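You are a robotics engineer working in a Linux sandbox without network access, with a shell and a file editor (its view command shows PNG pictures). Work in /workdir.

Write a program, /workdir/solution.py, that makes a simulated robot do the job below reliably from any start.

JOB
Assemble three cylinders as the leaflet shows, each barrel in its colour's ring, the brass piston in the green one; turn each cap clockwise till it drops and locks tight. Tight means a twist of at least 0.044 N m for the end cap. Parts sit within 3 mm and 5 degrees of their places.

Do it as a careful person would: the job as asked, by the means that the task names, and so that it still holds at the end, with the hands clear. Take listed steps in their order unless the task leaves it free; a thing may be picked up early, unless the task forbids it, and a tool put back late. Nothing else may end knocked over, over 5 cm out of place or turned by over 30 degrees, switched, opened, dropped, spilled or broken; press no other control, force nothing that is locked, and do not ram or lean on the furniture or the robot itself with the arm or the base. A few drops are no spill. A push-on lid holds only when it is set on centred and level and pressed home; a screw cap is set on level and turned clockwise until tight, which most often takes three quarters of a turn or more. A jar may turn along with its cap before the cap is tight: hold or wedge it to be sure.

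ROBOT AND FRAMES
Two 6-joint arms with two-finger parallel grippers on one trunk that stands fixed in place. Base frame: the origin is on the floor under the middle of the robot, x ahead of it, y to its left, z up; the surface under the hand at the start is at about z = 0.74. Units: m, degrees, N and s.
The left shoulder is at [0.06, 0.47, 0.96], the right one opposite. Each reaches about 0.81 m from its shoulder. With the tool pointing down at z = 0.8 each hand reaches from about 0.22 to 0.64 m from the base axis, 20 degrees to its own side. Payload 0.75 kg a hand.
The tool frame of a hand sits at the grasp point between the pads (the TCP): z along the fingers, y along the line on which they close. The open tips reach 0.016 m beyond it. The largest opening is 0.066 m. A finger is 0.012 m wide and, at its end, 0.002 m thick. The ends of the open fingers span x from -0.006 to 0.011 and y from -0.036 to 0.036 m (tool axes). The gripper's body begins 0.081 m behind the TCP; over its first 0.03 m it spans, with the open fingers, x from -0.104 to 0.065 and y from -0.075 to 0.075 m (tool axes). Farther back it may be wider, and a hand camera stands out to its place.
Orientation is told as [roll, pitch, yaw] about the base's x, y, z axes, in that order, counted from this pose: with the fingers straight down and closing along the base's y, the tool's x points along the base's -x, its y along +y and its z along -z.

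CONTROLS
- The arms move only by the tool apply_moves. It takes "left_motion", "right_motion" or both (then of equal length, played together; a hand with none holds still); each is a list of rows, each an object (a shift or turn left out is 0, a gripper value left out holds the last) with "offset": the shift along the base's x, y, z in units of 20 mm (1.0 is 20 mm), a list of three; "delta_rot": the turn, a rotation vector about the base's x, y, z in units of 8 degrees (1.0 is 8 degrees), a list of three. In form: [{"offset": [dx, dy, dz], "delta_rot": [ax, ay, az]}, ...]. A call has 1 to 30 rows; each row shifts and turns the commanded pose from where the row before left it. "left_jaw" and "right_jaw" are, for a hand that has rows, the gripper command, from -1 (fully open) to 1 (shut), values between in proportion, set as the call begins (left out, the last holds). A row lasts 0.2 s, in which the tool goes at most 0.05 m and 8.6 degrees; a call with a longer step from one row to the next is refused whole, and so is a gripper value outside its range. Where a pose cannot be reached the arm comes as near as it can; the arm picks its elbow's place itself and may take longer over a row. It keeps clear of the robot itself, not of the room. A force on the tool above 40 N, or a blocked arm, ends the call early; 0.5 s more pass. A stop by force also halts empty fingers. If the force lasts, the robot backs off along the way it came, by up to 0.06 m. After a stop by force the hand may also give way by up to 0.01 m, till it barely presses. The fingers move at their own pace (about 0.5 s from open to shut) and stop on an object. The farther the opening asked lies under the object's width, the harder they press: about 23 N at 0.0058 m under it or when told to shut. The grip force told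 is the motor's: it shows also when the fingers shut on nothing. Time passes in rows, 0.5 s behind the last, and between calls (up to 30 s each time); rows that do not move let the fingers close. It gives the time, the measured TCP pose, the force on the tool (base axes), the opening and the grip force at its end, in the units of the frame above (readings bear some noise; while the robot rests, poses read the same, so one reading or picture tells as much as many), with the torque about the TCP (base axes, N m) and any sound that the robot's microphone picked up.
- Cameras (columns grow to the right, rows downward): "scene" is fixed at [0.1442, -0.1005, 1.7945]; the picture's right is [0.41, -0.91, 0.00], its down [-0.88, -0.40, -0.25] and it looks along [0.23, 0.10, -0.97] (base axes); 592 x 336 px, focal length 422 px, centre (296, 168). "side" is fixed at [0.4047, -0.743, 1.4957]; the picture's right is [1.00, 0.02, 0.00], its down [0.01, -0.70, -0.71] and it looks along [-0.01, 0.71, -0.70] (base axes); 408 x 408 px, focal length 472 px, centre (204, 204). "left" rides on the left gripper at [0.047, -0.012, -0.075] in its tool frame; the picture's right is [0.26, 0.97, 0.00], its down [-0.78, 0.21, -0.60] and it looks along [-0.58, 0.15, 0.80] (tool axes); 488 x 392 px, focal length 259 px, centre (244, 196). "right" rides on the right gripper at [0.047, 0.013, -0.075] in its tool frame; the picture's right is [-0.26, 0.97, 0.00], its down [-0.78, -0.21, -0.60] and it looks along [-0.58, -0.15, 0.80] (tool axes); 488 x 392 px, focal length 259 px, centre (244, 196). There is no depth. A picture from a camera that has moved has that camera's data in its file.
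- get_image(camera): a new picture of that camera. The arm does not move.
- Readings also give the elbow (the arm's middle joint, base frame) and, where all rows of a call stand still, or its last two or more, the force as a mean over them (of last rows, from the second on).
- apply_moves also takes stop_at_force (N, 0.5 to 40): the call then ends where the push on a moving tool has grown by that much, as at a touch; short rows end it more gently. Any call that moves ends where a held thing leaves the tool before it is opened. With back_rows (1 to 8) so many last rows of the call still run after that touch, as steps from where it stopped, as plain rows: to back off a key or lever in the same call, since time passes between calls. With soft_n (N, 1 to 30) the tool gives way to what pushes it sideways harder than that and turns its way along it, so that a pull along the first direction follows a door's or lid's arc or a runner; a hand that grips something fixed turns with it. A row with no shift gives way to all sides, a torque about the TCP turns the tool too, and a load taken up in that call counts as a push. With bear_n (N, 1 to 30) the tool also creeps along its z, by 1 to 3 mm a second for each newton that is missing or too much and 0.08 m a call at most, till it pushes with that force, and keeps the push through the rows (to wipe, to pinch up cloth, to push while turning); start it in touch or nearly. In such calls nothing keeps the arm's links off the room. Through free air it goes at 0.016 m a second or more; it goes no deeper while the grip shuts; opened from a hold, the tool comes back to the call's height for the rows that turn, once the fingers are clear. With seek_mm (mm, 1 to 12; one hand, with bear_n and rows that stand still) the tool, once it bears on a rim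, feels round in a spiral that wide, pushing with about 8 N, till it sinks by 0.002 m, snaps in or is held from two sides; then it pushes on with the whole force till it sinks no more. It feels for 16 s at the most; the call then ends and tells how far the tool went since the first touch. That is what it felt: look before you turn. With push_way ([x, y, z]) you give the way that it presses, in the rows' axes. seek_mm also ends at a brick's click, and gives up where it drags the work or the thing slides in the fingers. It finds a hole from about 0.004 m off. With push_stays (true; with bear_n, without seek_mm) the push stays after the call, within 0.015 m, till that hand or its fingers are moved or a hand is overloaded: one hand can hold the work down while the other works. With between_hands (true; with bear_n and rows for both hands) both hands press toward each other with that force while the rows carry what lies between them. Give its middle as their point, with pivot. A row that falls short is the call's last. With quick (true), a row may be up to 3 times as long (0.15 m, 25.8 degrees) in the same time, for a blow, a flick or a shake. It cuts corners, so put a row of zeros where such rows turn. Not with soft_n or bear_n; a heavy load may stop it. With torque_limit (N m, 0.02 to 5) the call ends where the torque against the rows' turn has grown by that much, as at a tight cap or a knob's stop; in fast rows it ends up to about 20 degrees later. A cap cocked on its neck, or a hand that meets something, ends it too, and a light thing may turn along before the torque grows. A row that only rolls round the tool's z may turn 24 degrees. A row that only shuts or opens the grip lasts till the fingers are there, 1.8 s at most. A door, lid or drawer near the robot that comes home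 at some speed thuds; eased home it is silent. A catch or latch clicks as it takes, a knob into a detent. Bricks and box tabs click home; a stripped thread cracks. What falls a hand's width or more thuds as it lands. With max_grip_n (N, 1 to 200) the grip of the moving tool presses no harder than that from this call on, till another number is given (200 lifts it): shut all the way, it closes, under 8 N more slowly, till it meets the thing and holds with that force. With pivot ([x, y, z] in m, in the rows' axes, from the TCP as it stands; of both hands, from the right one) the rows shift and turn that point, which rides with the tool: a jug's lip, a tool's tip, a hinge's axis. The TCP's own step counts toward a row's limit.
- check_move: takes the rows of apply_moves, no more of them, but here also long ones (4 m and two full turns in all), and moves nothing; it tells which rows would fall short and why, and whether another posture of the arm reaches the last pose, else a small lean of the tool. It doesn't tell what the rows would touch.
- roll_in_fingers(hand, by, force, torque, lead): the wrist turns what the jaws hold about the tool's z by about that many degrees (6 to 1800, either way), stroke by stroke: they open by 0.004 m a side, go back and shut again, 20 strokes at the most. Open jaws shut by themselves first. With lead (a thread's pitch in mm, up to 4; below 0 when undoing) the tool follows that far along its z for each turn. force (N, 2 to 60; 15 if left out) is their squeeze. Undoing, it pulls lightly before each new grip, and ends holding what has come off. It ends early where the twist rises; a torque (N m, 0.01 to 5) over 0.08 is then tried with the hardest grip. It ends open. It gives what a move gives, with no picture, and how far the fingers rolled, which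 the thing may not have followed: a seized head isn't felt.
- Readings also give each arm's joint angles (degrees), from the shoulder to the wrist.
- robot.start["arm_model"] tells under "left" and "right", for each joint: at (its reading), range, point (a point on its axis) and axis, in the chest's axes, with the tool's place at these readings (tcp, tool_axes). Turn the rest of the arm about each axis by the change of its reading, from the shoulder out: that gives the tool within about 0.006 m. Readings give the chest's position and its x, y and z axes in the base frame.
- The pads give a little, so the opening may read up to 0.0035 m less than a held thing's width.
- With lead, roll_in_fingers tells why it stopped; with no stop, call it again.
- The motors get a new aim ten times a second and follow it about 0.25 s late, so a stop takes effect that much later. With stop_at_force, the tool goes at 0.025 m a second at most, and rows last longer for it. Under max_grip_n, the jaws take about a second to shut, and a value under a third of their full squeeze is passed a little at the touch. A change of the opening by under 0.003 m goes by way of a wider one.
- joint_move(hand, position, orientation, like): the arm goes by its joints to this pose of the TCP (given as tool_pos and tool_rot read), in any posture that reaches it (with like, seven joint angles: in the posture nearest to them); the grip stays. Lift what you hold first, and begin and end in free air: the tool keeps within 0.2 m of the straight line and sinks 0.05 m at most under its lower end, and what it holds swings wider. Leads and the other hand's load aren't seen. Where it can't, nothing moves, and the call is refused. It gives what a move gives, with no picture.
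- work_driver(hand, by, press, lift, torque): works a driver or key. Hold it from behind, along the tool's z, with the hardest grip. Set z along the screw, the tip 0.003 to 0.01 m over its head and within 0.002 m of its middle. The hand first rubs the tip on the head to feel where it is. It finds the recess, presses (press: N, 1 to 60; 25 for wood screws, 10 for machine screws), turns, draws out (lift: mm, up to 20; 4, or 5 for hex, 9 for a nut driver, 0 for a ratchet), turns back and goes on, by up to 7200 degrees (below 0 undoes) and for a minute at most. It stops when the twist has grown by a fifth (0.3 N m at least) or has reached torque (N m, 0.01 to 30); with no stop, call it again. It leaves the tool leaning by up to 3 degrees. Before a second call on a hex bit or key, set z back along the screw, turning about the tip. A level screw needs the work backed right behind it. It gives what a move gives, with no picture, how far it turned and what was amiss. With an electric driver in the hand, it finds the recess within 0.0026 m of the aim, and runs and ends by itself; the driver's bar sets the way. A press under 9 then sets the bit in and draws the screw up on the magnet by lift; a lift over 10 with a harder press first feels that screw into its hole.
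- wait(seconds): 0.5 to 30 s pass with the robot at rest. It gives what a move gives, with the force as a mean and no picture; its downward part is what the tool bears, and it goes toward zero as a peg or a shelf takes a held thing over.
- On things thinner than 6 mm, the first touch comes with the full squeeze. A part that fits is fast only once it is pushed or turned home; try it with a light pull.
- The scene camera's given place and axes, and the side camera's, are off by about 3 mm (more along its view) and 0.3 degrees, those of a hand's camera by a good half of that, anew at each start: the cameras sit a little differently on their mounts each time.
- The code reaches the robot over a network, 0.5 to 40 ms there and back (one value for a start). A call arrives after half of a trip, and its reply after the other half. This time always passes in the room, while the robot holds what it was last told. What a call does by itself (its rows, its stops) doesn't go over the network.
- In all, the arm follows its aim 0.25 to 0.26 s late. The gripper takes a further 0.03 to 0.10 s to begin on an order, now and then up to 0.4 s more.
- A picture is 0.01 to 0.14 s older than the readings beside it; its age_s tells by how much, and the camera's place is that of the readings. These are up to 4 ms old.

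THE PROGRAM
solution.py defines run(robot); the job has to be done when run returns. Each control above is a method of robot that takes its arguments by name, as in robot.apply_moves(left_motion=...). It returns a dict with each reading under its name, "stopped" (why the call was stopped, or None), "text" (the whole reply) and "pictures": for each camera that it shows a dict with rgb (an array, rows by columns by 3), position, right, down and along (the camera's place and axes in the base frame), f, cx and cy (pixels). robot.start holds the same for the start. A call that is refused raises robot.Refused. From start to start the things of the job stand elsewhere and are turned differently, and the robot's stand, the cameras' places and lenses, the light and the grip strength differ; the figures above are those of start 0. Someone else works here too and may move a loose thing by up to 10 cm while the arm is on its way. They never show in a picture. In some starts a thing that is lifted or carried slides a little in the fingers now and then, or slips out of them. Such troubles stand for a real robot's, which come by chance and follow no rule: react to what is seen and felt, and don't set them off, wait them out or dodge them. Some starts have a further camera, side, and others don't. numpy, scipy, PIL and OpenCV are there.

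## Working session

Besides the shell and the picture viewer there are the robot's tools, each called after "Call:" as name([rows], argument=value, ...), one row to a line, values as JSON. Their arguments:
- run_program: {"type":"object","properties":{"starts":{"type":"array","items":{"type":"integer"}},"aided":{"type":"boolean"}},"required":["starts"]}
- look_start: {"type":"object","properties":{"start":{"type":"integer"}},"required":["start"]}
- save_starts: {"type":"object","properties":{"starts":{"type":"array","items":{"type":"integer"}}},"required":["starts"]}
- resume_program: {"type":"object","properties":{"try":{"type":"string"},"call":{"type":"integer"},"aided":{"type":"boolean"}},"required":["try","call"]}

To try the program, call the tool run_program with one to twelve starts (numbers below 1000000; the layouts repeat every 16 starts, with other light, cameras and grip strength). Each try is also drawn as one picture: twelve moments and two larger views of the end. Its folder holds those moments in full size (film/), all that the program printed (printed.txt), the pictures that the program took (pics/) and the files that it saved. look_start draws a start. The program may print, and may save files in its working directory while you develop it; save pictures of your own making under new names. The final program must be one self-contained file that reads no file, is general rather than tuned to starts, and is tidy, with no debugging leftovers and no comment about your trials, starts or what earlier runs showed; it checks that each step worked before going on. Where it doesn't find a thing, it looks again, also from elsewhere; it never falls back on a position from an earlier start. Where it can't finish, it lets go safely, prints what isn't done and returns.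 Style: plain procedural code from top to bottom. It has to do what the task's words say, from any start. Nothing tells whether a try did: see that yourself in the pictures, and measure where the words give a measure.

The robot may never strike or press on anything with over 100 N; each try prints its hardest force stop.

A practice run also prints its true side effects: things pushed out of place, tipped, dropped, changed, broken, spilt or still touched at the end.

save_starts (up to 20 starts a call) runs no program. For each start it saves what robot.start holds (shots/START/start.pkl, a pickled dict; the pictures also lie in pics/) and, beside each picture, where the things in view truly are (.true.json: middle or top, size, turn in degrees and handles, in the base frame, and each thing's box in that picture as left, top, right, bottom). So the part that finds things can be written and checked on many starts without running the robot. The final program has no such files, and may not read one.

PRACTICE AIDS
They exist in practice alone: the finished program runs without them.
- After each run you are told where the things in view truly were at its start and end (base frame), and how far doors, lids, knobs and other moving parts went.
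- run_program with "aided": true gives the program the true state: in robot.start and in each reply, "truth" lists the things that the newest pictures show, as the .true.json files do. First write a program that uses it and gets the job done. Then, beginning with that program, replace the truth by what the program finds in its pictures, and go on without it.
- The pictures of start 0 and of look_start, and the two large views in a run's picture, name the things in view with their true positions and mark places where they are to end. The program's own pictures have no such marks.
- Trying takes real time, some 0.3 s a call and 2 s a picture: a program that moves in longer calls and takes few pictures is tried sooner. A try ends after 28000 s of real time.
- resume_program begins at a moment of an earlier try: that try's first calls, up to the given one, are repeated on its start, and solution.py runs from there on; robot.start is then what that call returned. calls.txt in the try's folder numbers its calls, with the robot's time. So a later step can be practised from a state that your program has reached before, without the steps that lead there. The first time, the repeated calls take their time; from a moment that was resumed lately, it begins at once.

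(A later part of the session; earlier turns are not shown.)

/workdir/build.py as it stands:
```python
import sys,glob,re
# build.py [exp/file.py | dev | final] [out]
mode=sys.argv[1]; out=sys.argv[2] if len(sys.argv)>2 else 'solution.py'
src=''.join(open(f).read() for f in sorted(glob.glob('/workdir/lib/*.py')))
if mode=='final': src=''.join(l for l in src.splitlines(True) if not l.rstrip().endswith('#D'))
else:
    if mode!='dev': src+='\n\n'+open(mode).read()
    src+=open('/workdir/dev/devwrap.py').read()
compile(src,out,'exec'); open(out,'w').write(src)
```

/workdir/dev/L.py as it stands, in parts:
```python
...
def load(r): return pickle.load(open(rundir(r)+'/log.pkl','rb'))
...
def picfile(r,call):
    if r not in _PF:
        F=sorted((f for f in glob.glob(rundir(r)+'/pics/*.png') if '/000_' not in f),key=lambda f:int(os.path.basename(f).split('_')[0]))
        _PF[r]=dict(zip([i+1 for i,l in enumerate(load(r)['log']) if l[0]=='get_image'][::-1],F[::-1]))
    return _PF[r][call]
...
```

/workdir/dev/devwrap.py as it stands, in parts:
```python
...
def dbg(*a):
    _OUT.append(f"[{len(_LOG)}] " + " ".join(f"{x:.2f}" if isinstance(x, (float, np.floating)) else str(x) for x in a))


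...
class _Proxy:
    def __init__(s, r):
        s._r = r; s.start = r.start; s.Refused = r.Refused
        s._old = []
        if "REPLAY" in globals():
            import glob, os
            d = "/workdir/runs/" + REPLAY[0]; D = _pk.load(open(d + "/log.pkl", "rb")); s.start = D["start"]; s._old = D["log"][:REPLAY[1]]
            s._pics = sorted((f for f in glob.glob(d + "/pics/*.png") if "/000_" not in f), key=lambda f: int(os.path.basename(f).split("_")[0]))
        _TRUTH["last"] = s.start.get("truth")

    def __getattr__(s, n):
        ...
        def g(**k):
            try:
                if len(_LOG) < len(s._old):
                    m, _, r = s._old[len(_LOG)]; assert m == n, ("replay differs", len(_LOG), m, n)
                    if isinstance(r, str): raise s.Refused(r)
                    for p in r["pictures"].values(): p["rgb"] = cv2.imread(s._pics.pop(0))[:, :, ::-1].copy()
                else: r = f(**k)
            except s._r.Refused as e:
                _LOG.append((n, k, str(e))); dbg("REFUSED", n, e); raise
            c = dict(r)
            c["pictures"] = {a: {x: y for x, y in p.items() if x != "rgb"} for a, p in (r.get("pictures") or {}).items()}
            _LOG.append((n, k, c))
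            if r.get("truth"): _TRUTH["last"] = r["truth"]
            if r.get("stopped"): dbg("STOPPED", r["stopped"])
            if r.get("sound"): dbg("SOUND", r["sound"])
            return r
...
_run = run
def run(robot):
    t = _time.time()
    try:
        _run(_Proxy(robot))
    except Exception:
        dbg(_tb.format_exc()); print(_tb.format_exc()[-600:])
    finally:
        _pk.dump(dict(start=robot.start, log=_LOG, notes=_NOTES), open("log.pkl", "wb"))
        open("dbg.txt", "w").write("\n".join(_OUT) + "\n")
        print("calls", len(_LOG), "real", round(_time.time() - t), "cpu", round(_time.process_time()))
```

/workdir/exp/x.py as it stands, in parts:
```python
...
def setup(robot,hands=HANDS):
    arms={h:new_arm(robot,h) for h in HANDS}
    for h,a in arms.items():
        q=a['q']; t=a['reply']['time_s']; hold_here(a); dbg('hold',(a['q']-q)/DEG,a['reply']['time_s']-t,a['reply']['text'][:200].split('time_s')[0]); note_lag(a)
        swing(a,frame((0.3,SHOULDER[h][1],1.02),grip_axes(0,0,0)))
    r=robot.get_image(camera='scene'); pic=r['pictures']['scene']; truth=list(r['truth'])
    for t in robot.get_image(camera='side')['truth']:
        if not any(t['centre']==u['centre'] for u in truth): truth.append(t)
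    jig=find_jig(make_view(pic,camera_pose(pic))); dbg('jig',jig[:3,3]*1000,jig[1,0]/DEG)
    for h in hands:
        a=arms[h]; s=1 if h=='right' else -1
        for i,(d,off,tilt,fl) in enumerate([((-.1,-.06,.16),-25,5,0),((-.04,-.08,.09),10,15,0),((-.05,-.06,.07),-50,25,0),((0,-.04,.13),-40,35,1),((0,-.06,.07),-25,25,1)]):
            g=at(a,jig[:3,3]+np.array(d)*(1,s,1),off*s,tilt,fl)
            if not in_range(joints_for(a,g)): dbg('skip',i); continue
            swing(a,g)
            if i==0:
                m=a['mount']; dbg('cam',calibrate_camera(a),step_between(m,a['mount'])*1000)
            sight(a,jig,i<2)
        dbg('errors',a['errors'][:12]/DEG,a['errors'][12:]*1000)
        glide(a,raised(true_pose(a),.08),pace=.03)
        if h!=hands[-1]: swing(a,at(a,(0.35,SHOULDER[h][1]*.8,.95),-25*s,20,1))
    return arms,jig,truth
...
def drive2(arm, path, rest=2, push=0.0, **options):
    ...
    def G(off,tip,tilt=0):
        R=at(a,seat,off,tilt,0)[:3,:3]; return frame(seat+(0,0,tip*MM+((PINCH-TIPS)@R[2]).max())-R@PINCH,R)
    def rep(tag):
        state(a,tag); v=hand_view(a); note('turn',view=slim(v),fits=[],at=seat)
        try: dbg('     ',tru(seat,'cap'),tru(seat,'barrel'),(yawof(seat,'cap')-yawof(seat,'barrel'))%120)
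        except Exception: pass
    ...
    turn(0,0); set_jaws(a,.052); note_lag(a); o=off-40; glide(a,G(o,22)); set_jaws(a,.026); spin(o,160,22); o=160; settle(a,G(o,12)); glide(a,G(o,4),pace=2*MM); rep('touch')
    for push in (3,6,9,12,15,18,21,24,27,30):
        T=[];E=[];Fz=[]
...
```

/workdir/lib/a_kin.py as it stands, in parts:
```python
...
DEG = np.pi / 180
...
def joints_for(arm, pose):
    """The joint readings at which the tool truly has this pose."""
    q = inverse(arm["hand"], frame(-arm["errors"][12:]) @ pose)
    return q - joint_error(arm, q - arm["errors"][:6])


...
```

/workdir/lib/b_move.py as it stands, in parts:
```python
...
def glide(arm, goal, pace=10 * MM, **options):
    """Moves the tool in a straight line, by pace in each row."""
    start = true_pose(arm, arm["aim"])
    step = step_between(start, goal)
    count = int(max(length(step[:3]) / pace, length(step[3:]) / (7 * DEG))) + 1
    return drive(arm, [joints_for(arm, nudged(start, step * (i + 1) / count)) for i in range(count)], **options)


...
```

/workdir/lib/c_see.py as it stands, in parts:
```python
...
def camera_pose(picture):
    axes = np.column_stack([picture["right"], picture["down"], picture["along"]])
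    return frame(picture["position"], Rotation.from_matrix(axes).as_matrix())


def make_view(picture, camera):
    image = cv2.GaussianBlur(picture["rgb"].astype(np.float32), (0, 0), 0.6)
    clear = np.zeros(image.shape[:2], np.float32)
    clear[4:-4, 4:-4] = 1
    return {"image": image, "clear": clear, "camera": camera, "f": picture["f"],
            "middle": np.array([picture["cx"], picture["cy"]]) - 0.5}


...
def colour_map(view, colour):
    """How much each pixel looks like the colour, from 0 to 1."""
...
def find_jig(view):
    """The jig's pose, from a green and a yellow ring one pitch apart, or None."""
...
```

```bash
cd /workdir && awk -F'[][]' '$2>=176' runs/016_start0/dbg.txt | grep -v '] s pinch' | cut -c1-200
```

```text
(no output)
```

```bash
cd /workdir && df -h . | tail -1; du -sh runs; python3 - <<'EOF'
import pickle
s=open('dev/devwrap.py').read()
s=s.replace('''            s._pics = sorted((f for f in glob.glob(d + "/pics/*.png") if "/000_" not in f), key=lambda f: int(os.path.basename(f).split("_")[0]))
''','''            F = sorted((f for f in glob.glob(d + "/pics/*.png") if "/000_" not in f), key=lambda f: int(os.path.basename(f).split("_")[0]))
            for l in D["log"][::-1]:
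                if l[0] == "get_image" and not isinstance(l[2], str):
                    for p in l[2]["pictures"].values():
                        if "file" not in p: p["file"] = F.pop()
''').replace('cv2.imread(s._pics.pop(0))','cv2.imread(p["file"])').replace("_run(_Proxy(robot))","robot = _Proxy(robot); _run(robot)")
open('dev/devwrap.py','w').write(s)
import glob,os
A=pickle.load(open('runs/011_start0/log.pkl','rb')); B=pickle.load(open('runs/015_start0/log.pkl','rb'))
F=sorted((f for f in glob.glob("/workdir/runs/011_start0/pics/*.png") if "/000_" not in f), key=lambda f: int(os.path.basename(f).split("_")[0]))
B['start']=A['start']
for l in B['log'][:131]:
    if l[0]=='get_image':
        for p in l[2]['pictures'].values(): p['file']=F.pop(0)
pickle.dump(B,open('runs/015_start0/log.pkl','wb'))
EOF
python3 build.py exp/x.py
```

```text
/dev/vda        252G  2.0G   80G   3% /
507M	runs
```

Call:
resume_program(try="015_start0", call=176, aided=true)

```text
start 0: the program ran to its end; ended at 349 s after 82 calls; force stops 0; side effects: none; picture: runs/017_start0/film.png
truly, at the start (base frame, m): wide-bore barrel middle [0.414, 0.263, 0.752], turned 66.0 degrees; large piston middle [0.331, -0.089, 0.751], turned -131.0 degrees; coil spring middle [0.522, -0.215, 0.748], turned 28.0 degrees; narrow-bore barrel middle [0.373, 0.155, 0.752], turned 6.0 degrees; small piston middle [0.389, -0.115, 0.751], turned -68.0 degrees; coil spring middle [0.65, -0.359, 0.748], turned 99.0 degrees; wide-bore barrel middle [0.388, 0.06, 0.752], turned 67.0 degrees; large piston middle [0.544, -0.128, 0.751], turned 85.0 degrees; coil spring middle [0.563, -0.186, 0.748], turned -47.0 degrees; end cap middle [0.398, -0.223, 0.764], turned -102.0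 degrees; end cap middle [0.386, -0.28, 0.764], turned -67.0 degrees; end cap middle [0.374, -0.337, 0.764], turned -32.0 degrees; red tape gun middle [0.459, 0.419, 0.769], turned 10.0 degrees; cap stand middle [0.386, -0.28, 0.752], turned -102.0 degrees
truly, at the end (base frame, m): wide-bore barrel middle [0.414, 0.263, 0.752], turned 66.0 degrees; large piston middle [0.47, -0.16, 0.767], turned -73.0 degrees; coil spring middle [0.522, -0.215, 0.748], turned 28.0 degrees; narrow-bore barrel middle [0.373, 0.155, 0.752], turned 6.0 degrees; small piston middle [0.389, -0.115, 0.751], turned -68.0 degrees; coil spring middle [0.65, -0.359, 0.748], turned 99.0 degrees; wide-bore barrel middle [0.47, -0.16, 0.766], turned 120.0 degrees; large piston middle [0.544, -0.128, 0.751], turned 85.0 degrees; coil spring middle [0.47, -0.162, 0.769], turned 32.0 degrees; end cap middle [0.47, -0.16, 0.779], turned 4.0 degrees; end cap middle [0.385, -0.28, 0.764], turned -66.0 degrees; end cap middle [0.374, -0.337, 0.764], turned -31.0 degrees; cap stand middle [0.385, -0.28, 0.752], turned -101.0 degrees; small parts tray middle [0.52, -0.325, 0.744], turned -90.0 degrees; leaflet middle [0.735, -0.088, 0.873], turned -92.0 degrees; red tape gun middle [0.459, 0.419, 0.769], turned 10.0 degrees
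calls 258 real 110 cpu 3
```

```bash
cd /workdir && awk -F'[][]' '$2>=176' runs/017_start0/dbg.txt | grep -v '] s pinch' | cut -c1-200
```

```text
[176]       cap [0.47, -0.161, 0.779] yaw -64.0 tilt 1 barrel [0.47, -0.161, 0.767] yaw 44.0 tilt 1 12.00
[185] touch pinch [ 466.07 -158.06  790.31] F [-1.2, -0.6, 2.6] T [0.01, 0.03, -0.04] w 25.70 0.10 []
[186]       cap [0.47, -0.16, 0.779] yaw -65.0 tilt 0 barrel [0.47, -0.16, 0.766] yaw 43.0 tilt 0 12.00
[192] turn 3 pinch [ 466.27 -158.08  790.02] F [-0.7, -1.0, 7.4] T [0.06, -0.02, 0.04] w 25.90 0.20 []
[193]       cap [0.47, -0.16, 0.779] yaw -94.0 tilt 0 barrel [0.47, -0.16, 0.766] yaw 22.0 tilt 0 4.00
[193]    Fz 5.98 T [0.03 0.03 0.01 0.04 0.02 0.04] E [0.22 0.47 0.4  0.03 0.29 0.31]
[199] turn 6 pinch [ 466.15 -158.04  790.03] F [-1.6, -1.7, 8.5] T [0.03, -0.09, -0.01] w 25.90 0.10 []
[200]       cap [0.47, -0.16, 0.779] yaw -122.0 tilt 0 barrel [0.47, -0.16, 0.766] yaw -6.0 tilt 0 4.00
[200]    Fz 8.52 T [ 0.01  0.03  0.03  0.05  0.   -0.01] E [0.41 0.16 0.17 0.34 0.25 0.09]
[206] turn 9 pinch [ 465.83 -157.58  789.84] F [-2.2, -1.5, 10.7] T [-0.04, -0.06, 0.07] w 25.90 0.00 []
[207]       cap [0.47, -0.159, 0.779] yaw -147.0 tilt 0 barrel [0.47, -0.16, 0.766] yaw -31.0 tilt 0 4.00
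[207]    Fz 11.78 T [0.03 0.06 0.04 0.07 0.03 0.07] E [0.5  0.13 0.54 0.41 0.6  0.56]
[213] turn 12 pinch [ 466.46 -157.97  789.77] F [-1.5, -1.1, 14.2] T [0.0, -0.06, 0.03] w 25.90 0.40 []
[214]       cap [0.47, -0.16, 0.779] yaw -177.0 tilt 0 barrel [0.47, -0.16, 0.766] yaw -61.0 tilt 0 4.00
[214]    Fz 13.98 T [0.04 0.07 0.05 0.03 0.07 0.03] E [0.84 0.73 0.84 0.81 0.43 0.45]
[220] turn 15 pinch [ 466.57 -158.15  789.77] F [-1.9, -0.9, 17.0] T [0.03, -0.01, -0.01] w 25.90 0.60 []
[221]       cap [0.47, -0.16, 0.779] yaw 153.0 tilt 0 barrel [0.47, -0.16, 0.766] yaw -91.0 tilt 0 4.00
[221]    Fz 17.03 T [ 0.09  0.    0.    0.04  0.04 -0.01] E [0.69 0.17 0.21 0.4  0.43 0.22]
[227] turn 18 pinch [ 466.65 -158.46  789.56] F [0.2, 0.0, 23.5] T [-0.11, 0.23, 0.06] w 25.90 0.80 []
[228]       cap [0.47, -0.159, 0.779] yaw 123.0 tilt 0 barrel [0.47, -0.16, 0.766] yaw -120.0 tilt 0 3.00
[228]    Fz 20.95 T [0.05 0.01 0.06 0.09 0.01 0.06] E [0.36 0.43 0.29 0.43 0.51 0.28]
[234] turn 21 pinch [ 466.51 -158.99  789.87] F [-0.4, -0.9, 24.3] T [-0.01, 0.0, 0.08] w 25.90 0.10 []
[235]       cap [0.47, -0.16, 0.779] yaw 93.0 tilt 0 barrel [0.47, -0.16, 0.766] yaw -150.0 tilt 0 3.00
[235]    Fz 23.62 T [0.05 0.05 0.04 0.05 0.06 0.08] E [0.32 0.61 0.73 0.6  0.41 0.55]
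[241] turn 24 pinch [ 466.23 -159.09  789.53] F [0.5, -0.1, 30.1] T [0.04, 0.25, 0.07] w 25.90 0.10 []
[242]       cap [0.47, -0.16, 0.779] yaw 64.0 tilt 0 barrel [0.47, -0.16, 0.766] yaw 180.0 tilt 0 4.00
[242]    Fz 28.75 T [0.04 0.08 0.02 0.07 0.06 0.07] E [0.18 0.44 0.42 0.56 0.59 0.16]
[248] turn 27 pinch [ 465.82 -158.96  789.49] F [1.2, 0.5, 34.6] T [0.09, 0.21, 0.06] w 25.90 0.20 []
[249]       cap [0.47, -0.16, 0.778] yaw 34.0 tilt 0 barrel [0.47, -0.16, 0.766] yaw 150.0 tilt 0 4.00
[249]    Fz 33.42 T [0.05 0.04 0.06 0.05 0.11 0.06] E [ 0.34  0.24  0.19  0.37 -0.01  0.08]
[255] turn 30 pinch [ 465.55 -158.57  789.25] F [0.8, -0.6, 36.6] T [0.17, 0.15, 0.04] w 25.90 0.50 []
[256]       cap [0.47, -0.159, 0.778] yaw 4.0 tilt 0 barrel [0.47, -0.159, 0.766] yaw 120.0 tilt 0 4.00
[256]    Fz 37.18 T [0.04 0.1  0.07 0.03 0.05 0.04] E [0.1  0.23 0.36 0.33 0.07 0.1 ]
[257] end pinch [ 462.92 -160.08  818.04] F [0.9, -0.3, -2.8] T [-0.01, -0.06, 0.02] w 25.70 0.10 []
[258]       cap [0.47, -0.16, 0.779] yaw 4.0 tilt 0 barrel [0.47, -0.16, 0.766] yaw 120.0 tilt 0 4.00
```

```bash
cd /workdir && python3 - <<'EOF'
s=open('exp/x.py').read()
s=s[:s.index('    for push in (3,6,9')]
s+='''#PART4
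    for push,tip in ((10,4),(28,4),(0,25)):
        if not push: glide(a,G(o,25))
        for sg in (-1,1):
            T=[];E=[];Fz=[]
            for i in range(16):
                drive2(a,[joints_for(a,G(o+sg*t,tip)) for t in (4,8,10)],push=push,rest=0); o+=sg*10
                T.append(a['reply']['right_torque'][2]); E.append((a['command']-a['q'])[5]/DEG); Fz.append(F()[2])
                if i in(3,7) and sg>0 and push: rep('back')
            rep('turn %d'%push); dbg('   Fz',np.mean(Fz),'T*1000',np.mean(T)*1000,np.array(T),'E',np.mean(E),np.array(E))
        for lim in (.02,.04,.06,.1):
            ok=drive2(a,[joints_for(a,G(o-t,tip)) for t in range(2,21,2)],push=push,rest=0,torque_limit=lim); o-=20; dbg('lim',lim,ok)
            drive2(a,[joints_for(a,G(o,tip))]*3,push=push)
        drive2(a,[joints_for(a,G(o+t,tip)) for t in range(8,81,8)],push=push); o+=80
REPLAY=('017_start0',186)
'''
open('exp/x.py','w').write(s)
EOF
python3 build.py exp/x.py
```

```text
(no output)
```

Call:
resume_program(try="017_start0", call=186, aided=true)

```text
start 0: the program ran to its end; ended at 395 s after 137 calls; force stops 0; side effects: none; picture: runs/018_start0/film.png
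truly, at the start (base frame, m): wide-bore barrel middle [0.414, 0.263, 0.752], turned 66.0 degrees; large piston middle [0.331, -0.089, 0.751], turned -131.0 degrees; coil spring middle [0.522, -0.215, 0.748], turned 28.0 degrees; narrow-bore barrel middle [0.373, 0.155, 0.752], turned 6.0 degrees; small piston middle [0.389, -0.115, 0.751], turned -68.0 degrees; coil spring middle [0.65, -0.359, 0.748], turned 99.0 degrees; wide-bore barrel middle [0.388, 0.06, 0.752], turned 67.0 degrees; large piston middle [0.544, -0.128, 0.751], turned 85.0 degrees; coil spring middle [0.563, -0.186, 0.748], turned -47.0 degrees; end cap middle [0.398, -0.223, 0.764], turned -102.0 degrees; end cap middle [0.386, -0.28, 0.764], turned -67.0 degrees; end cap middle [0.374, -0.337, 0.764], turned -32.0 degrees; red tape gun middle [0.459, 0.419, 0.769], turned 10.0 degrees; cap stand middle [0.386, -0.28, 0.752], turned -102.0 degrees
truly, at the end (base frame, m): wide-bore barrel middle [0.414, 0.263, 0.752], turned 66.0 degrees; large piston middle [0.47, -0.161, 0.767], turned -39.0 degrees; coil spring middle [0.522, -0.215, 0.748], turned 28.0 degrees; narrow-bore barrel middle [0.373, 0.155, 0.752], turned 6.0 degrees; small piston middle [0.389, -0.115, 0.751], turned -68.0 degrees; coil spring middle [0.65, -0.359, 0.748], turned 99.0 degrees; wide-bore barrel middle [0.47, -0.16, 0.766], turned 155.0 degrees; large piston middle [0.544, -0.128, 0.751], turned 85.0 degrees; coil spring middle [0.471, -0.162, 0.769], turned 67.0 degrees; end cap middle [0.47, -0.161, 0.779], turned -62.0 degrees; end cap middle [0.385, -0.28, 0.764], turned -66.0 degrees; end cap middle [0.374, -0.337, 0.764], turned -31.0 degrees; cap stand middle [0.385, -0.28, 0.752], turned -101.0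 degrees; small parts tray middle [0.52, -0.325, 0.744], turned -90.0 degrees; leaflet middle [0.735, -0.088, 0.873], turned -92.0 degrees; red tape gun middle [0.459, 0.419, 0.769], turned 10.0 degrees
truly, parts that move: brown carton right bottom flap turns from 90 (shut) to 0 (open) degrees: -0 at the start, -0 to -0 on the way, -0 at the end
calls 323 real 124 cpu 3
```

```bash
cd /workdir && awk -F'[][]' '$2>=186' runs/018_start0/dbg.txt | grep -v '] s pinch' | cut -c1-300
```

```text
[186]       cap [0.47, -0.16, 0.779] yaw -65.0 tilt 0 barrel [0.47, -0.16, 0.766] yaw 43.0 tilt 0 12.00
[202] turn 10 pinch [ 465.23 -158.75  789.87] F [-4.2, -2.6, 13.4] T [-0.02, 0.0, 0.12] w 25.80 0.30 []
[203]       cap [0.47, -0.159, 0.779] yaw 139.0 tilt 0 barrel [0.47, -0.159, 0.766] yaw -105.0 tilt 0 4.00
[203]    Fz 12.84 T*1000 116.25 [0.06 0.08 0.11 0.11 0.11 0.11 0.14 0.13 0.12 0.13 0.14 0.12 0.14 0.12 0.12 0.12] E 0.57 [0.65 0.73 0.85 0.64 0.58 0.7  0.61 0.47 0.45 0.3  0.57 0.34 0.57 0.57 0.29 0.8 ]
[207] back pinch [ 466.81 -159.1   790.06] F [-1.1, -1.2, 17.4] T [-0.06, -0.04, -0.09] w 25.80 0.20 []
[208]       cap [0.471, -0.16, 0.779] yaw 177.0 tilt 0 barrel [0.471, -0.16, 0.766] yaw -103.0 tilt 0 40.00
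[212] back pinch [ 467.05 -158.69  790.34] F [2.0, 1.6, 15.8] T [-0.13, 0.07, -0.11] w 25.80 0.00 []
[213]       cap [0.471, -0.16, 0.779] yaw -143.0 tilt 0 barrel [0.471, -0.16, 0.766] yaw -100.0 tilt 0 77.00
[221] turn 10 pinch [ 466.87 -157.81  790.57] F [1.4, 2.1, 15.5] T [0.03, 0.02, -0.06] w 25.80 0.40 []
[222]       cap [0.471, -0.16, 0.779] yaw -63.0 tilt 0 barrel [0.471, -0.16, 0.766] yaw -92.0 tilt 0 29.00
[222]    Fz 15.87 T*1000 -79.38 [-0.08 -0.08 -0.07 -0.09 -0.09 -0.1  -0.1  -0.11 -0.07 -0.12 -0.08 -0.04 -0.08 -0.04 -0.06 -0.06] E -0.44 [-0.73 -0.3  -0.26 -0.3  -0.32 -0.35 -0.5  -0.32 -0.62 -0.64 -0.55 -0.55 -0.52 -0.47 -0.06 -0.61]
[223] STOPPED stopped in row 4 (right hand): the torque grew by the amount asked; the commanded pose is now the measured one
[224] lim 0.02 False
[226] lim 0.04 True
[228] lim 0.06 True
[230] lim 0.10 True
[248] turn 28 pinch [ 465.89 -159.21  789.67] F [-2.2, -2.8, 30.1] T [-0.1, 0.08, 0.28] w 25.80 0.40 []
[249]       cap [0.47, -0.16, 0.779] yaw 139.0 tilt 0 barrel [0.47, -0.16, 0.766] yaw 152.0 tilt 0 107.00
[249]    Fz 28.96 T*1000 130.62 [0.1  0.03 0.03 0.03 0.09 0.09 0.13 0.2  0.16 0.19 0.17 0.22 0.13 0.08 0.16 0.28] E 0.74 [0.55 0.33 0.45 0.63 0.55 0.57 0.59 0.99 0.84 1.08 0.87 0.83 0.95 0.51 0.92 1.11]
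[253] back pinch [ 467.21 -159.34  789.96] F [-0.6, -2.5, 37.8] T [-0.22, -0.02, -0.07] w 25.80 0.90 []
[254]       cap [0.471, -0.16, 0.779] yaw 177.0 tilt 0 barrel [0.471, -0.16, 0.766] yaw 155.0 tilt 0 22.00
[258] back pinch [ 467.5  -158.71  789.85] F [1.5, 0.9, 36.0] T [-0.22, 0.11, -0.16] w 25.80 0.30 []
[259]       cap [0.471, -0.16, 0.779] yaw -143.0 tilt 0 barrel [0.471, -0.16, 0.766] yaw 160.0 tilt 0 57.00
[267] turn 28 pinch [ 467.31 -157.64  790.03] F [1.3, 1.5, 35.6] T [-0.03, -0.02, -0.19] w 25.80 0.10 []
[268]       cap [0.471, -0.16, 0.779] yaw -63.0 tilt 0 barrel [0.471, -0.16, 0.766] yaw 171.0 tilt 0 6.00
[268]    Fz 35.52 T*1000 -145.00 [-0.11 -0.15 -0.11 -0.07 -0.1  -0.22 -0.14 -0.16 -0.14 -0.14 -0.14 -0.17 -0.08 -0.24 -0.16 -0.19] E -0.51 [-0.48 -0.49 -0.13 -0.38 -0.59 -0.56 -0.42 -0.83 -0.55 -0.24 -0.43 -0.49 -0.42 -0.71 -0.86 -0.65]
[269] STOPPED stopped in row 3 (right hand): the torque grew by the amount asked; the commanded pose is now the measured one
[270] lim 0.02 False
[272] lim 0.04 True
[274] lim 0.06 True
[276] STOPPED stopped in row 5 (right hand): the torque grew by the amount asked; the commanded pose is now the measured one
[277] lim 0.10 False
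[296] turn 0 pinch [ 464.81 -158.77  806.45] F [-2.2, -2.8, 0.1] T [-0.08, 0.0, 0.06] w 25.50 0.10 []
[297]       cap [0.47, -0.161, 0.779] yaw -62.0 tilt 0 barrel [0.47, -0.16, 0.766] yaw 155.0 tilt 0 23.00
[297]    Fz 0.20 T*1000 51.25 [0.04 0.07 0.09 0.03 0.05 0.03 0.07 0.01 0.07 0.04 0.05 0.07 0.03 0.06 0.05 0.06] E 0.35 [0.53 0.4  0.47 0.41 0.07 0.36 0.58 0.17 0.35 0.53 0.4  0.05 0.27 0.27 0.13 0.54]
[313] turn 0 pinch [ 464.03 -158.26  803.  ] F [2.3, 2.6, -1.6] T [0.02, -0.03, -0.04] w 25.50 0.10 []
[314]       cap [0.47, -0.161, 0.779] yaw -62.0 tilt 0 barrel [0.47, -0.16, 0.766] yaw 155.0 tilt 0 23.00
[314]    Fz -1.30 T*1000 -38.75 [ 0.01 -0.03 -0.07 -0.01 -0.03 -0.07 -0.07 -0.02 -0.06 -0.09 -0.01 -0.04 -0.03 -0.05 -0.01 -0.04] E -0.45 [-0.42 -0.2  -0.32 -0.37 -0.48 -0.49 -0.53 -0.3  -0.51 -0.55 -0.54 -0.46 -0.54 -0.45 -0.63 -0.43]
[315] lim 0.02 True
[317] lim 0.04 True
[319] lim 0.06 True
[321] lim 0.10 True
```

```bash
cd /workdir/dev && python3 - <<'EOF'
from L import *
import re
for r in ('013_start0','015_start0','017_start0','018_start0'):
    seen=set()
    for i,(n,k,x) in enumerate(load(r)['log']):
        if isinstance(x,str): continue
        for l in x['text'].split('\n'):
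            key=re.sub(r'[-\d.]+','',l)[:40]
            if key not in seen and not re.match('(left|right)_|chest|time_s',l): print(r,i+1,n,l[:200])
            seen.add(key)
print(x.keys())
EOF
```

```text
013_start0 2 apply_moves left joints allow a turn about the tool's z of: [170.0, -170.0]
013_start0 4 apply_moves right joints allow a turn about the tool's z of: [170.0, -170.0]
013_start0 5 get_image taken
015_start0 2 apply_moves left joints allow a turn about the tool's z of: [170.0, -170.0]
015_start0 4 apply_moves right joints allow a turn about the tool's z of: [170.0, -170.0]
015_start0 5 get_image taken
017_start0 2 apply_moves left joints allow a turn about the tool's z of: [170.0, -170.0]
017_start0 4 apply_moves right joints allow a turn about the tool's z of: [170.0, -170.0]
017_start0 5 get_image taken
018_start0 2 apply_moves left joints allow a turn about the tool's z of: [170.0, -170.0]
018_start0 4 apply_moves right joints allow a turn about the tool's z of: [170.0, -170.0]
018_start0 5 get_image taken
018_start0 223 apply_moves stopped in row 4 (right hand): the torque grew by the amount asked; the commanded pose is now the measured one
dict_keys(['stopped', 'text', 'time_s', 'left_tool_pos', 'left_tool_rot', 'left_force', 'left_mean force', 'left_torque', 'left_grip_width', 'left_grip_force', 'left_joint angles', 'left_elbow', 'right_tool_pos', 'right_tool_rot', 'right_force', 'right_mean force', 'right_torque', 'right_grip_width', 'right_grip_force', 'right_joint angles', 'right_elbow', "right joints allow a turn about the tool's z of", 'chest position', 'chest axes', 'truth', 'pictures'])
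```

```bash
cd /workdir && python3 - <<'EOF'
import json,glob
for s in range(16):
    T={}
    for f in glob.glob(f'shots/{s}/pics/*.true.json'):
        for t in json.load(open(f))['things']: T[(t['name'],tuple(t.get('centre',t.get('middle',[0]))))]=t
    print(s,' | '.join(f"{n[:12]} {list(c)} {t['yaw']:.0f} {t['size'] if s<2 or n=='leaflet' and t['size'][0]!=0.42 else ''}" for (n,c),t in sorted(T.items()) if not any(k in n for k in('barrel','piston','spring','end cap'))))
EOF
```

```text
0 cap stand [0.386, -0.28, 0.752] -102 [0.16, 0.044, 0.024] | red tape gun [0.459, 0.419, 0.769] 10 [0.307, 0.125, 0.058]Traceback (most recent call last):
  File "<stdin>", line 6, in <module>
  File "<stdin>", line 6, in <genexpr>
KeyError: 'yaw'
```

View /workdir/v/scene0.png

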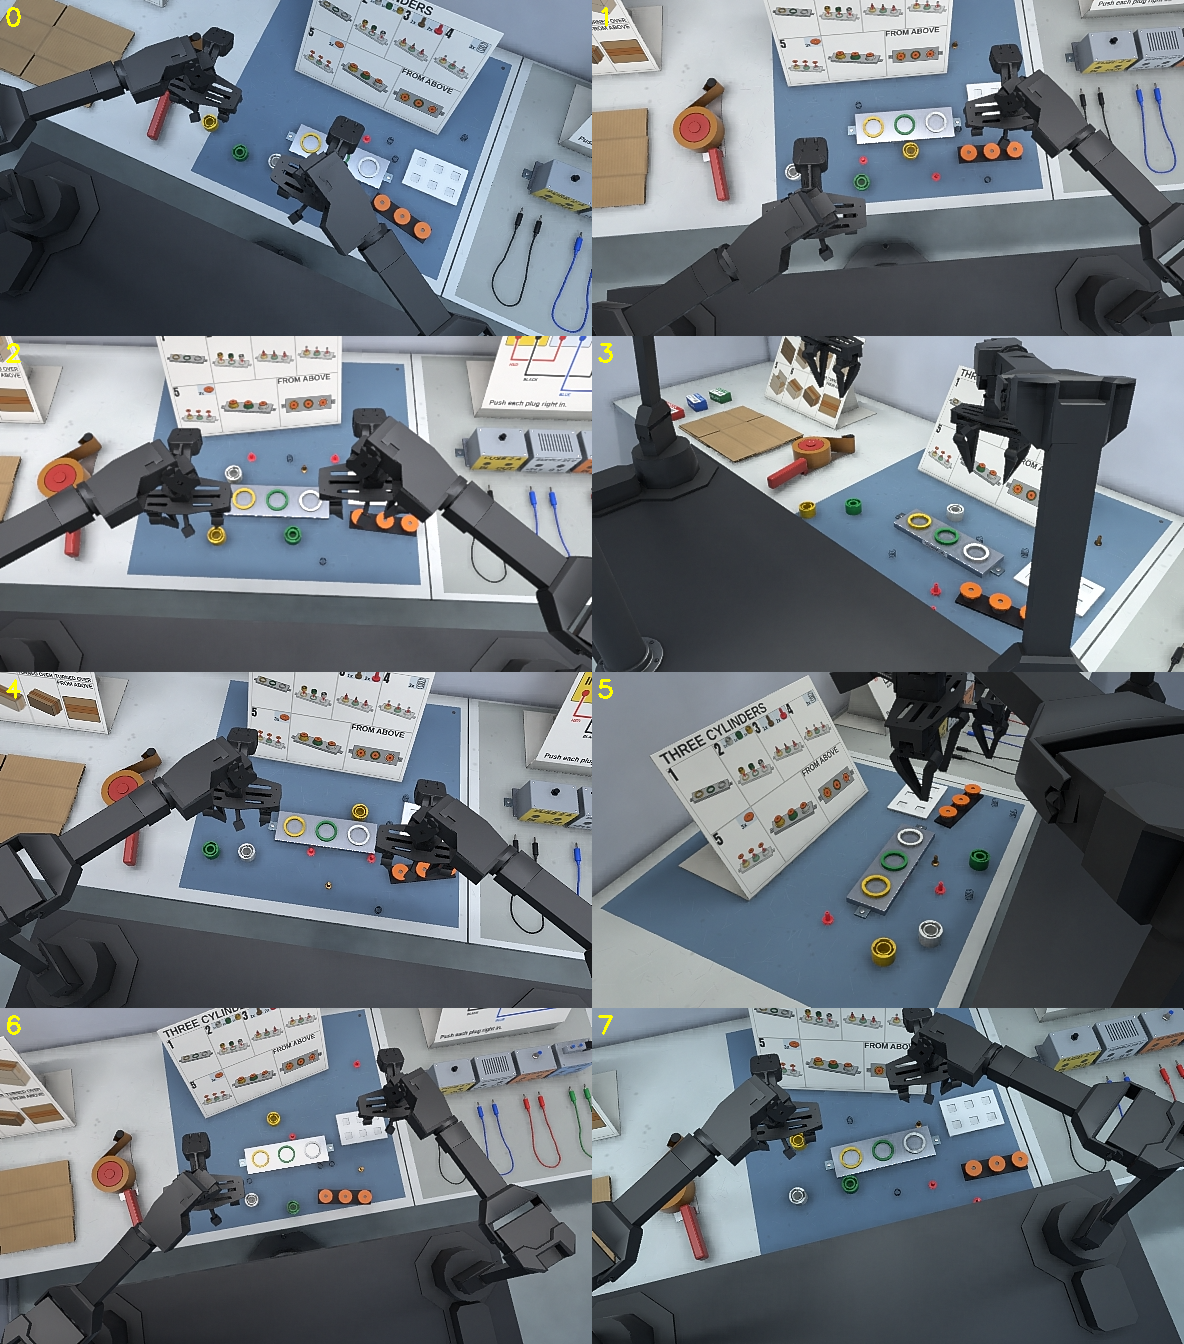

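```bash
cd /workdir && python3 - <<'EOF'
import json,glob
seen=set()
for s in range(16):
    T={}
    for f in glob.glob(f'shots/{s}/pics/*.true.json'):
        for t in json.load(open(f))['things']:
            if 'yaw' in t: T[(t['name'],tuple(t['centre']))]=t
    o=[]
    for (n,c),t in sorted(T.items()):
        if any(k in n for k in('barrel','piston','spring','end cap')) or abs(c[1])>.7: continue
        k=(n,tuple(t['size'])); o.append(f"{n[:9]} {c[0]},{c[1]} {t['yaw']:.0f} {t['size'] if k not in seen else ''}"); seen.add(k)
    print(s,'|'.join(o))
EOF
grep -h "jig\|sight\|errors\|cam" runs/007_start5/dbg.txt runs/010_start0/dbg.txt | cut -c1-170 | head -24
```

```text
0 cap stand 0.386,-0.28 -102 [0.16, 0.044, 0.024]|red tape  0.459,0.419 10 [0.307, 0.125, 0.058]
1 black plu 0.555,-0.551 -90 [0.013, 0.013, 0.059]|cap stand 0.432,-0.29 -91 |small par 0.57,-0.325 -90 [0.146, 0.1, 0.008]
2 cap stand 0.424,-0.235 -96 |small par 0.52,-0.225 -90 
3 black plu 0.455,-0.551 -90 |cap stand 0.329,-0.279 -76 |leaflet 0.706,-0.033 -92 [0.42, 0.193, 0.265]|red tape  0.409,0.419 10 |small par 0.47,-0.325 -90 
4 black plu 0.505,-0.451 -90 |cap stand 0.403,-0.223 -76 |small par 0.528,-0.239 -95 
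5 cap stand 0.366,-0.23 -101 |small par 0.47,-0.225 -90 
6 black plu 0.505,-0.599 -90 |black plu 0.505,-0.551 -90 |cap stand 0.313,-0.23 -101 |small par 0.52,-0.325 -90 
7 cap stand 0.268,-0.388 -93 |leaflet 0.649,-0.101 -107 |red tape  0.359,0.369 10 |small par 0.42,-0.375 -90 
8 cap stand 0.332,-0.242 -69 |small par 0.52,-0.275 -90 
9 cap stand 0.341,-0.243 -114 |small par 0.52,-0.275 -90 
10 cap stand 0.344,-0.251 -110 |leaflet 0.73,0.042 -87 |red tape  0.459,0.469 10 |small par 0.52,-0.275 -90 
11 cap stand 0.424,-0.162 -91 |leaflet 0.767,0.118 -87 |small par 0.57,-0.175 -90 
12 cap stand 0.34,-0.262 -84 |red tape  0.409,0.469 10 |small par 0.47,-0.275 -90 
13 cap stand 0.398,-0.279 -93 |small par 0.52,-0.275 -90 
14 cap stand 0.332,-0.177 -121 |leaflet 0.667,-0.011 -94 |red tape  0.409,0.519 10 |small par 0.47,-0.225 -90 
15 black plu 0.505,-0.551 -90 |cap stand 0.405,-0.338 -88 |red tape  0.459,0.419 10 |small par 0.52,-0.325 -90 
    arms,jig,truth=setup(robot)
    jig=find_jig(make_view(pic,camera_pose(pic))); dbg('jig',jig[:3,3]*1000,jig[1,0]/DEG)
[6] jig [466.  -78.  754.6] -0.00
[8] cam True [ 2.39 -2.12 -0.67 -0.02  0.04 -0.01]
[9] left sight 0.82 [  8.56 -10.38  -3.23   0.59  -2.93  -2.36]
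[11] left sight 0.87 [ 1.41  0.12  1.85 -0.24 -0.02  0.13]
[13] left sight 0.76 [ 2.53  2.87 -0.8   0.32 -0.49  0.24]
[15] left sight 0.87 [-2.63 -0.09 -1.78 -0.32  0.42  0.  ]
[17] left sight 0.82 [ 0.03 -0.08  0.48  0.2   0.02  0.12]
[17] errors [ 0.22 -0.29  0.45 -2.27  1.26 -2.12  0.   -0.45 -0.43  1.65  0.56 -0.  ] [3.63 5.67 3.42]
[21] cam True [-1.06  2.23  3.01 -0.01 -0.01  0.05]
[22] no jig
[24] right sight 0.95 [ 1.63 -1.28 -6.41 -1.41 -0.38  3.02]
[26] right sight 0.92 [ 1.66 -2.    0.23 -0.07 -0.3  -0.3 ]
[28] right sight 0.88 [-0.3   0.48 -1.37  0.19  0.15  0.09]
[30] right sight 0.88 [-0.48  0.1   0.27  0.07  0.02  0.01]
[30] errors [-0.22 -0.04  0.17  0.8  -0.78  2.32  0.   -0.37 -0.15  1.12  2.29  0.  ] [-6.72  0.03  3.16]
```

```bash
cd /workdir/dev && cat > t10.py <<'EOF'
from L import *
import json
C={}
for s in range(16):
    st=pickle.load(open(f'../shots/{s}/start.pkl','rb'))
    pic=st['pictures']['scene']; v=make_view(pic,camera_pose(pic)); J=find_jig(v); print(s,None if J is None else J[:2,3]*1000,end=' | ')
v=make_view(dict(json.load(open('../runs/007_start5/pics/006_scene.json')),rgb=cv2.imread('../runs/007_start5/pics/006_scene.png')[:,:,::-1]),camera_pose(load('007_start5')['start']['pictures']['scene'])) if 0 else None
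a=cv2.imread('../runs/007_start5/pics/006_scene.png'); b=cv2.imread(picfile('010_start0',22))
out=[]
for im in (a,b):
    v=make_view(dict(rgb=im[:,:,::-1],f=1,cx=0,cy=0),None)
    m=np.dstack([0*colour_map(v,'green'),colour_map(v,'green'),colour_map(v,'yellow')])*255
    out.append(cv2.copyMakeBorder(np.hstack([im,m.astype(np.uint8)]),0,0,0,1184-2*im.shape[1],0))
cv2.imwrite('../v/a.png',np.vstack(out))
EOF
rm -f ../v/a.png; python3 t10.py
```

```text
0 None | 1 [520. -80.] | 2 [470.  14.] | 3 [424. -88.] | 4 [466.  22.] | 5 [422.  22.] | 6 None | 7 [ 372. -132.] | 8 [472. -34.] | 9 None | 10 None | 11 None | 12 [416. -20.] | 13 [462. -26.] | 14 [418.  22.] | 15 [462. -82.] | 
```

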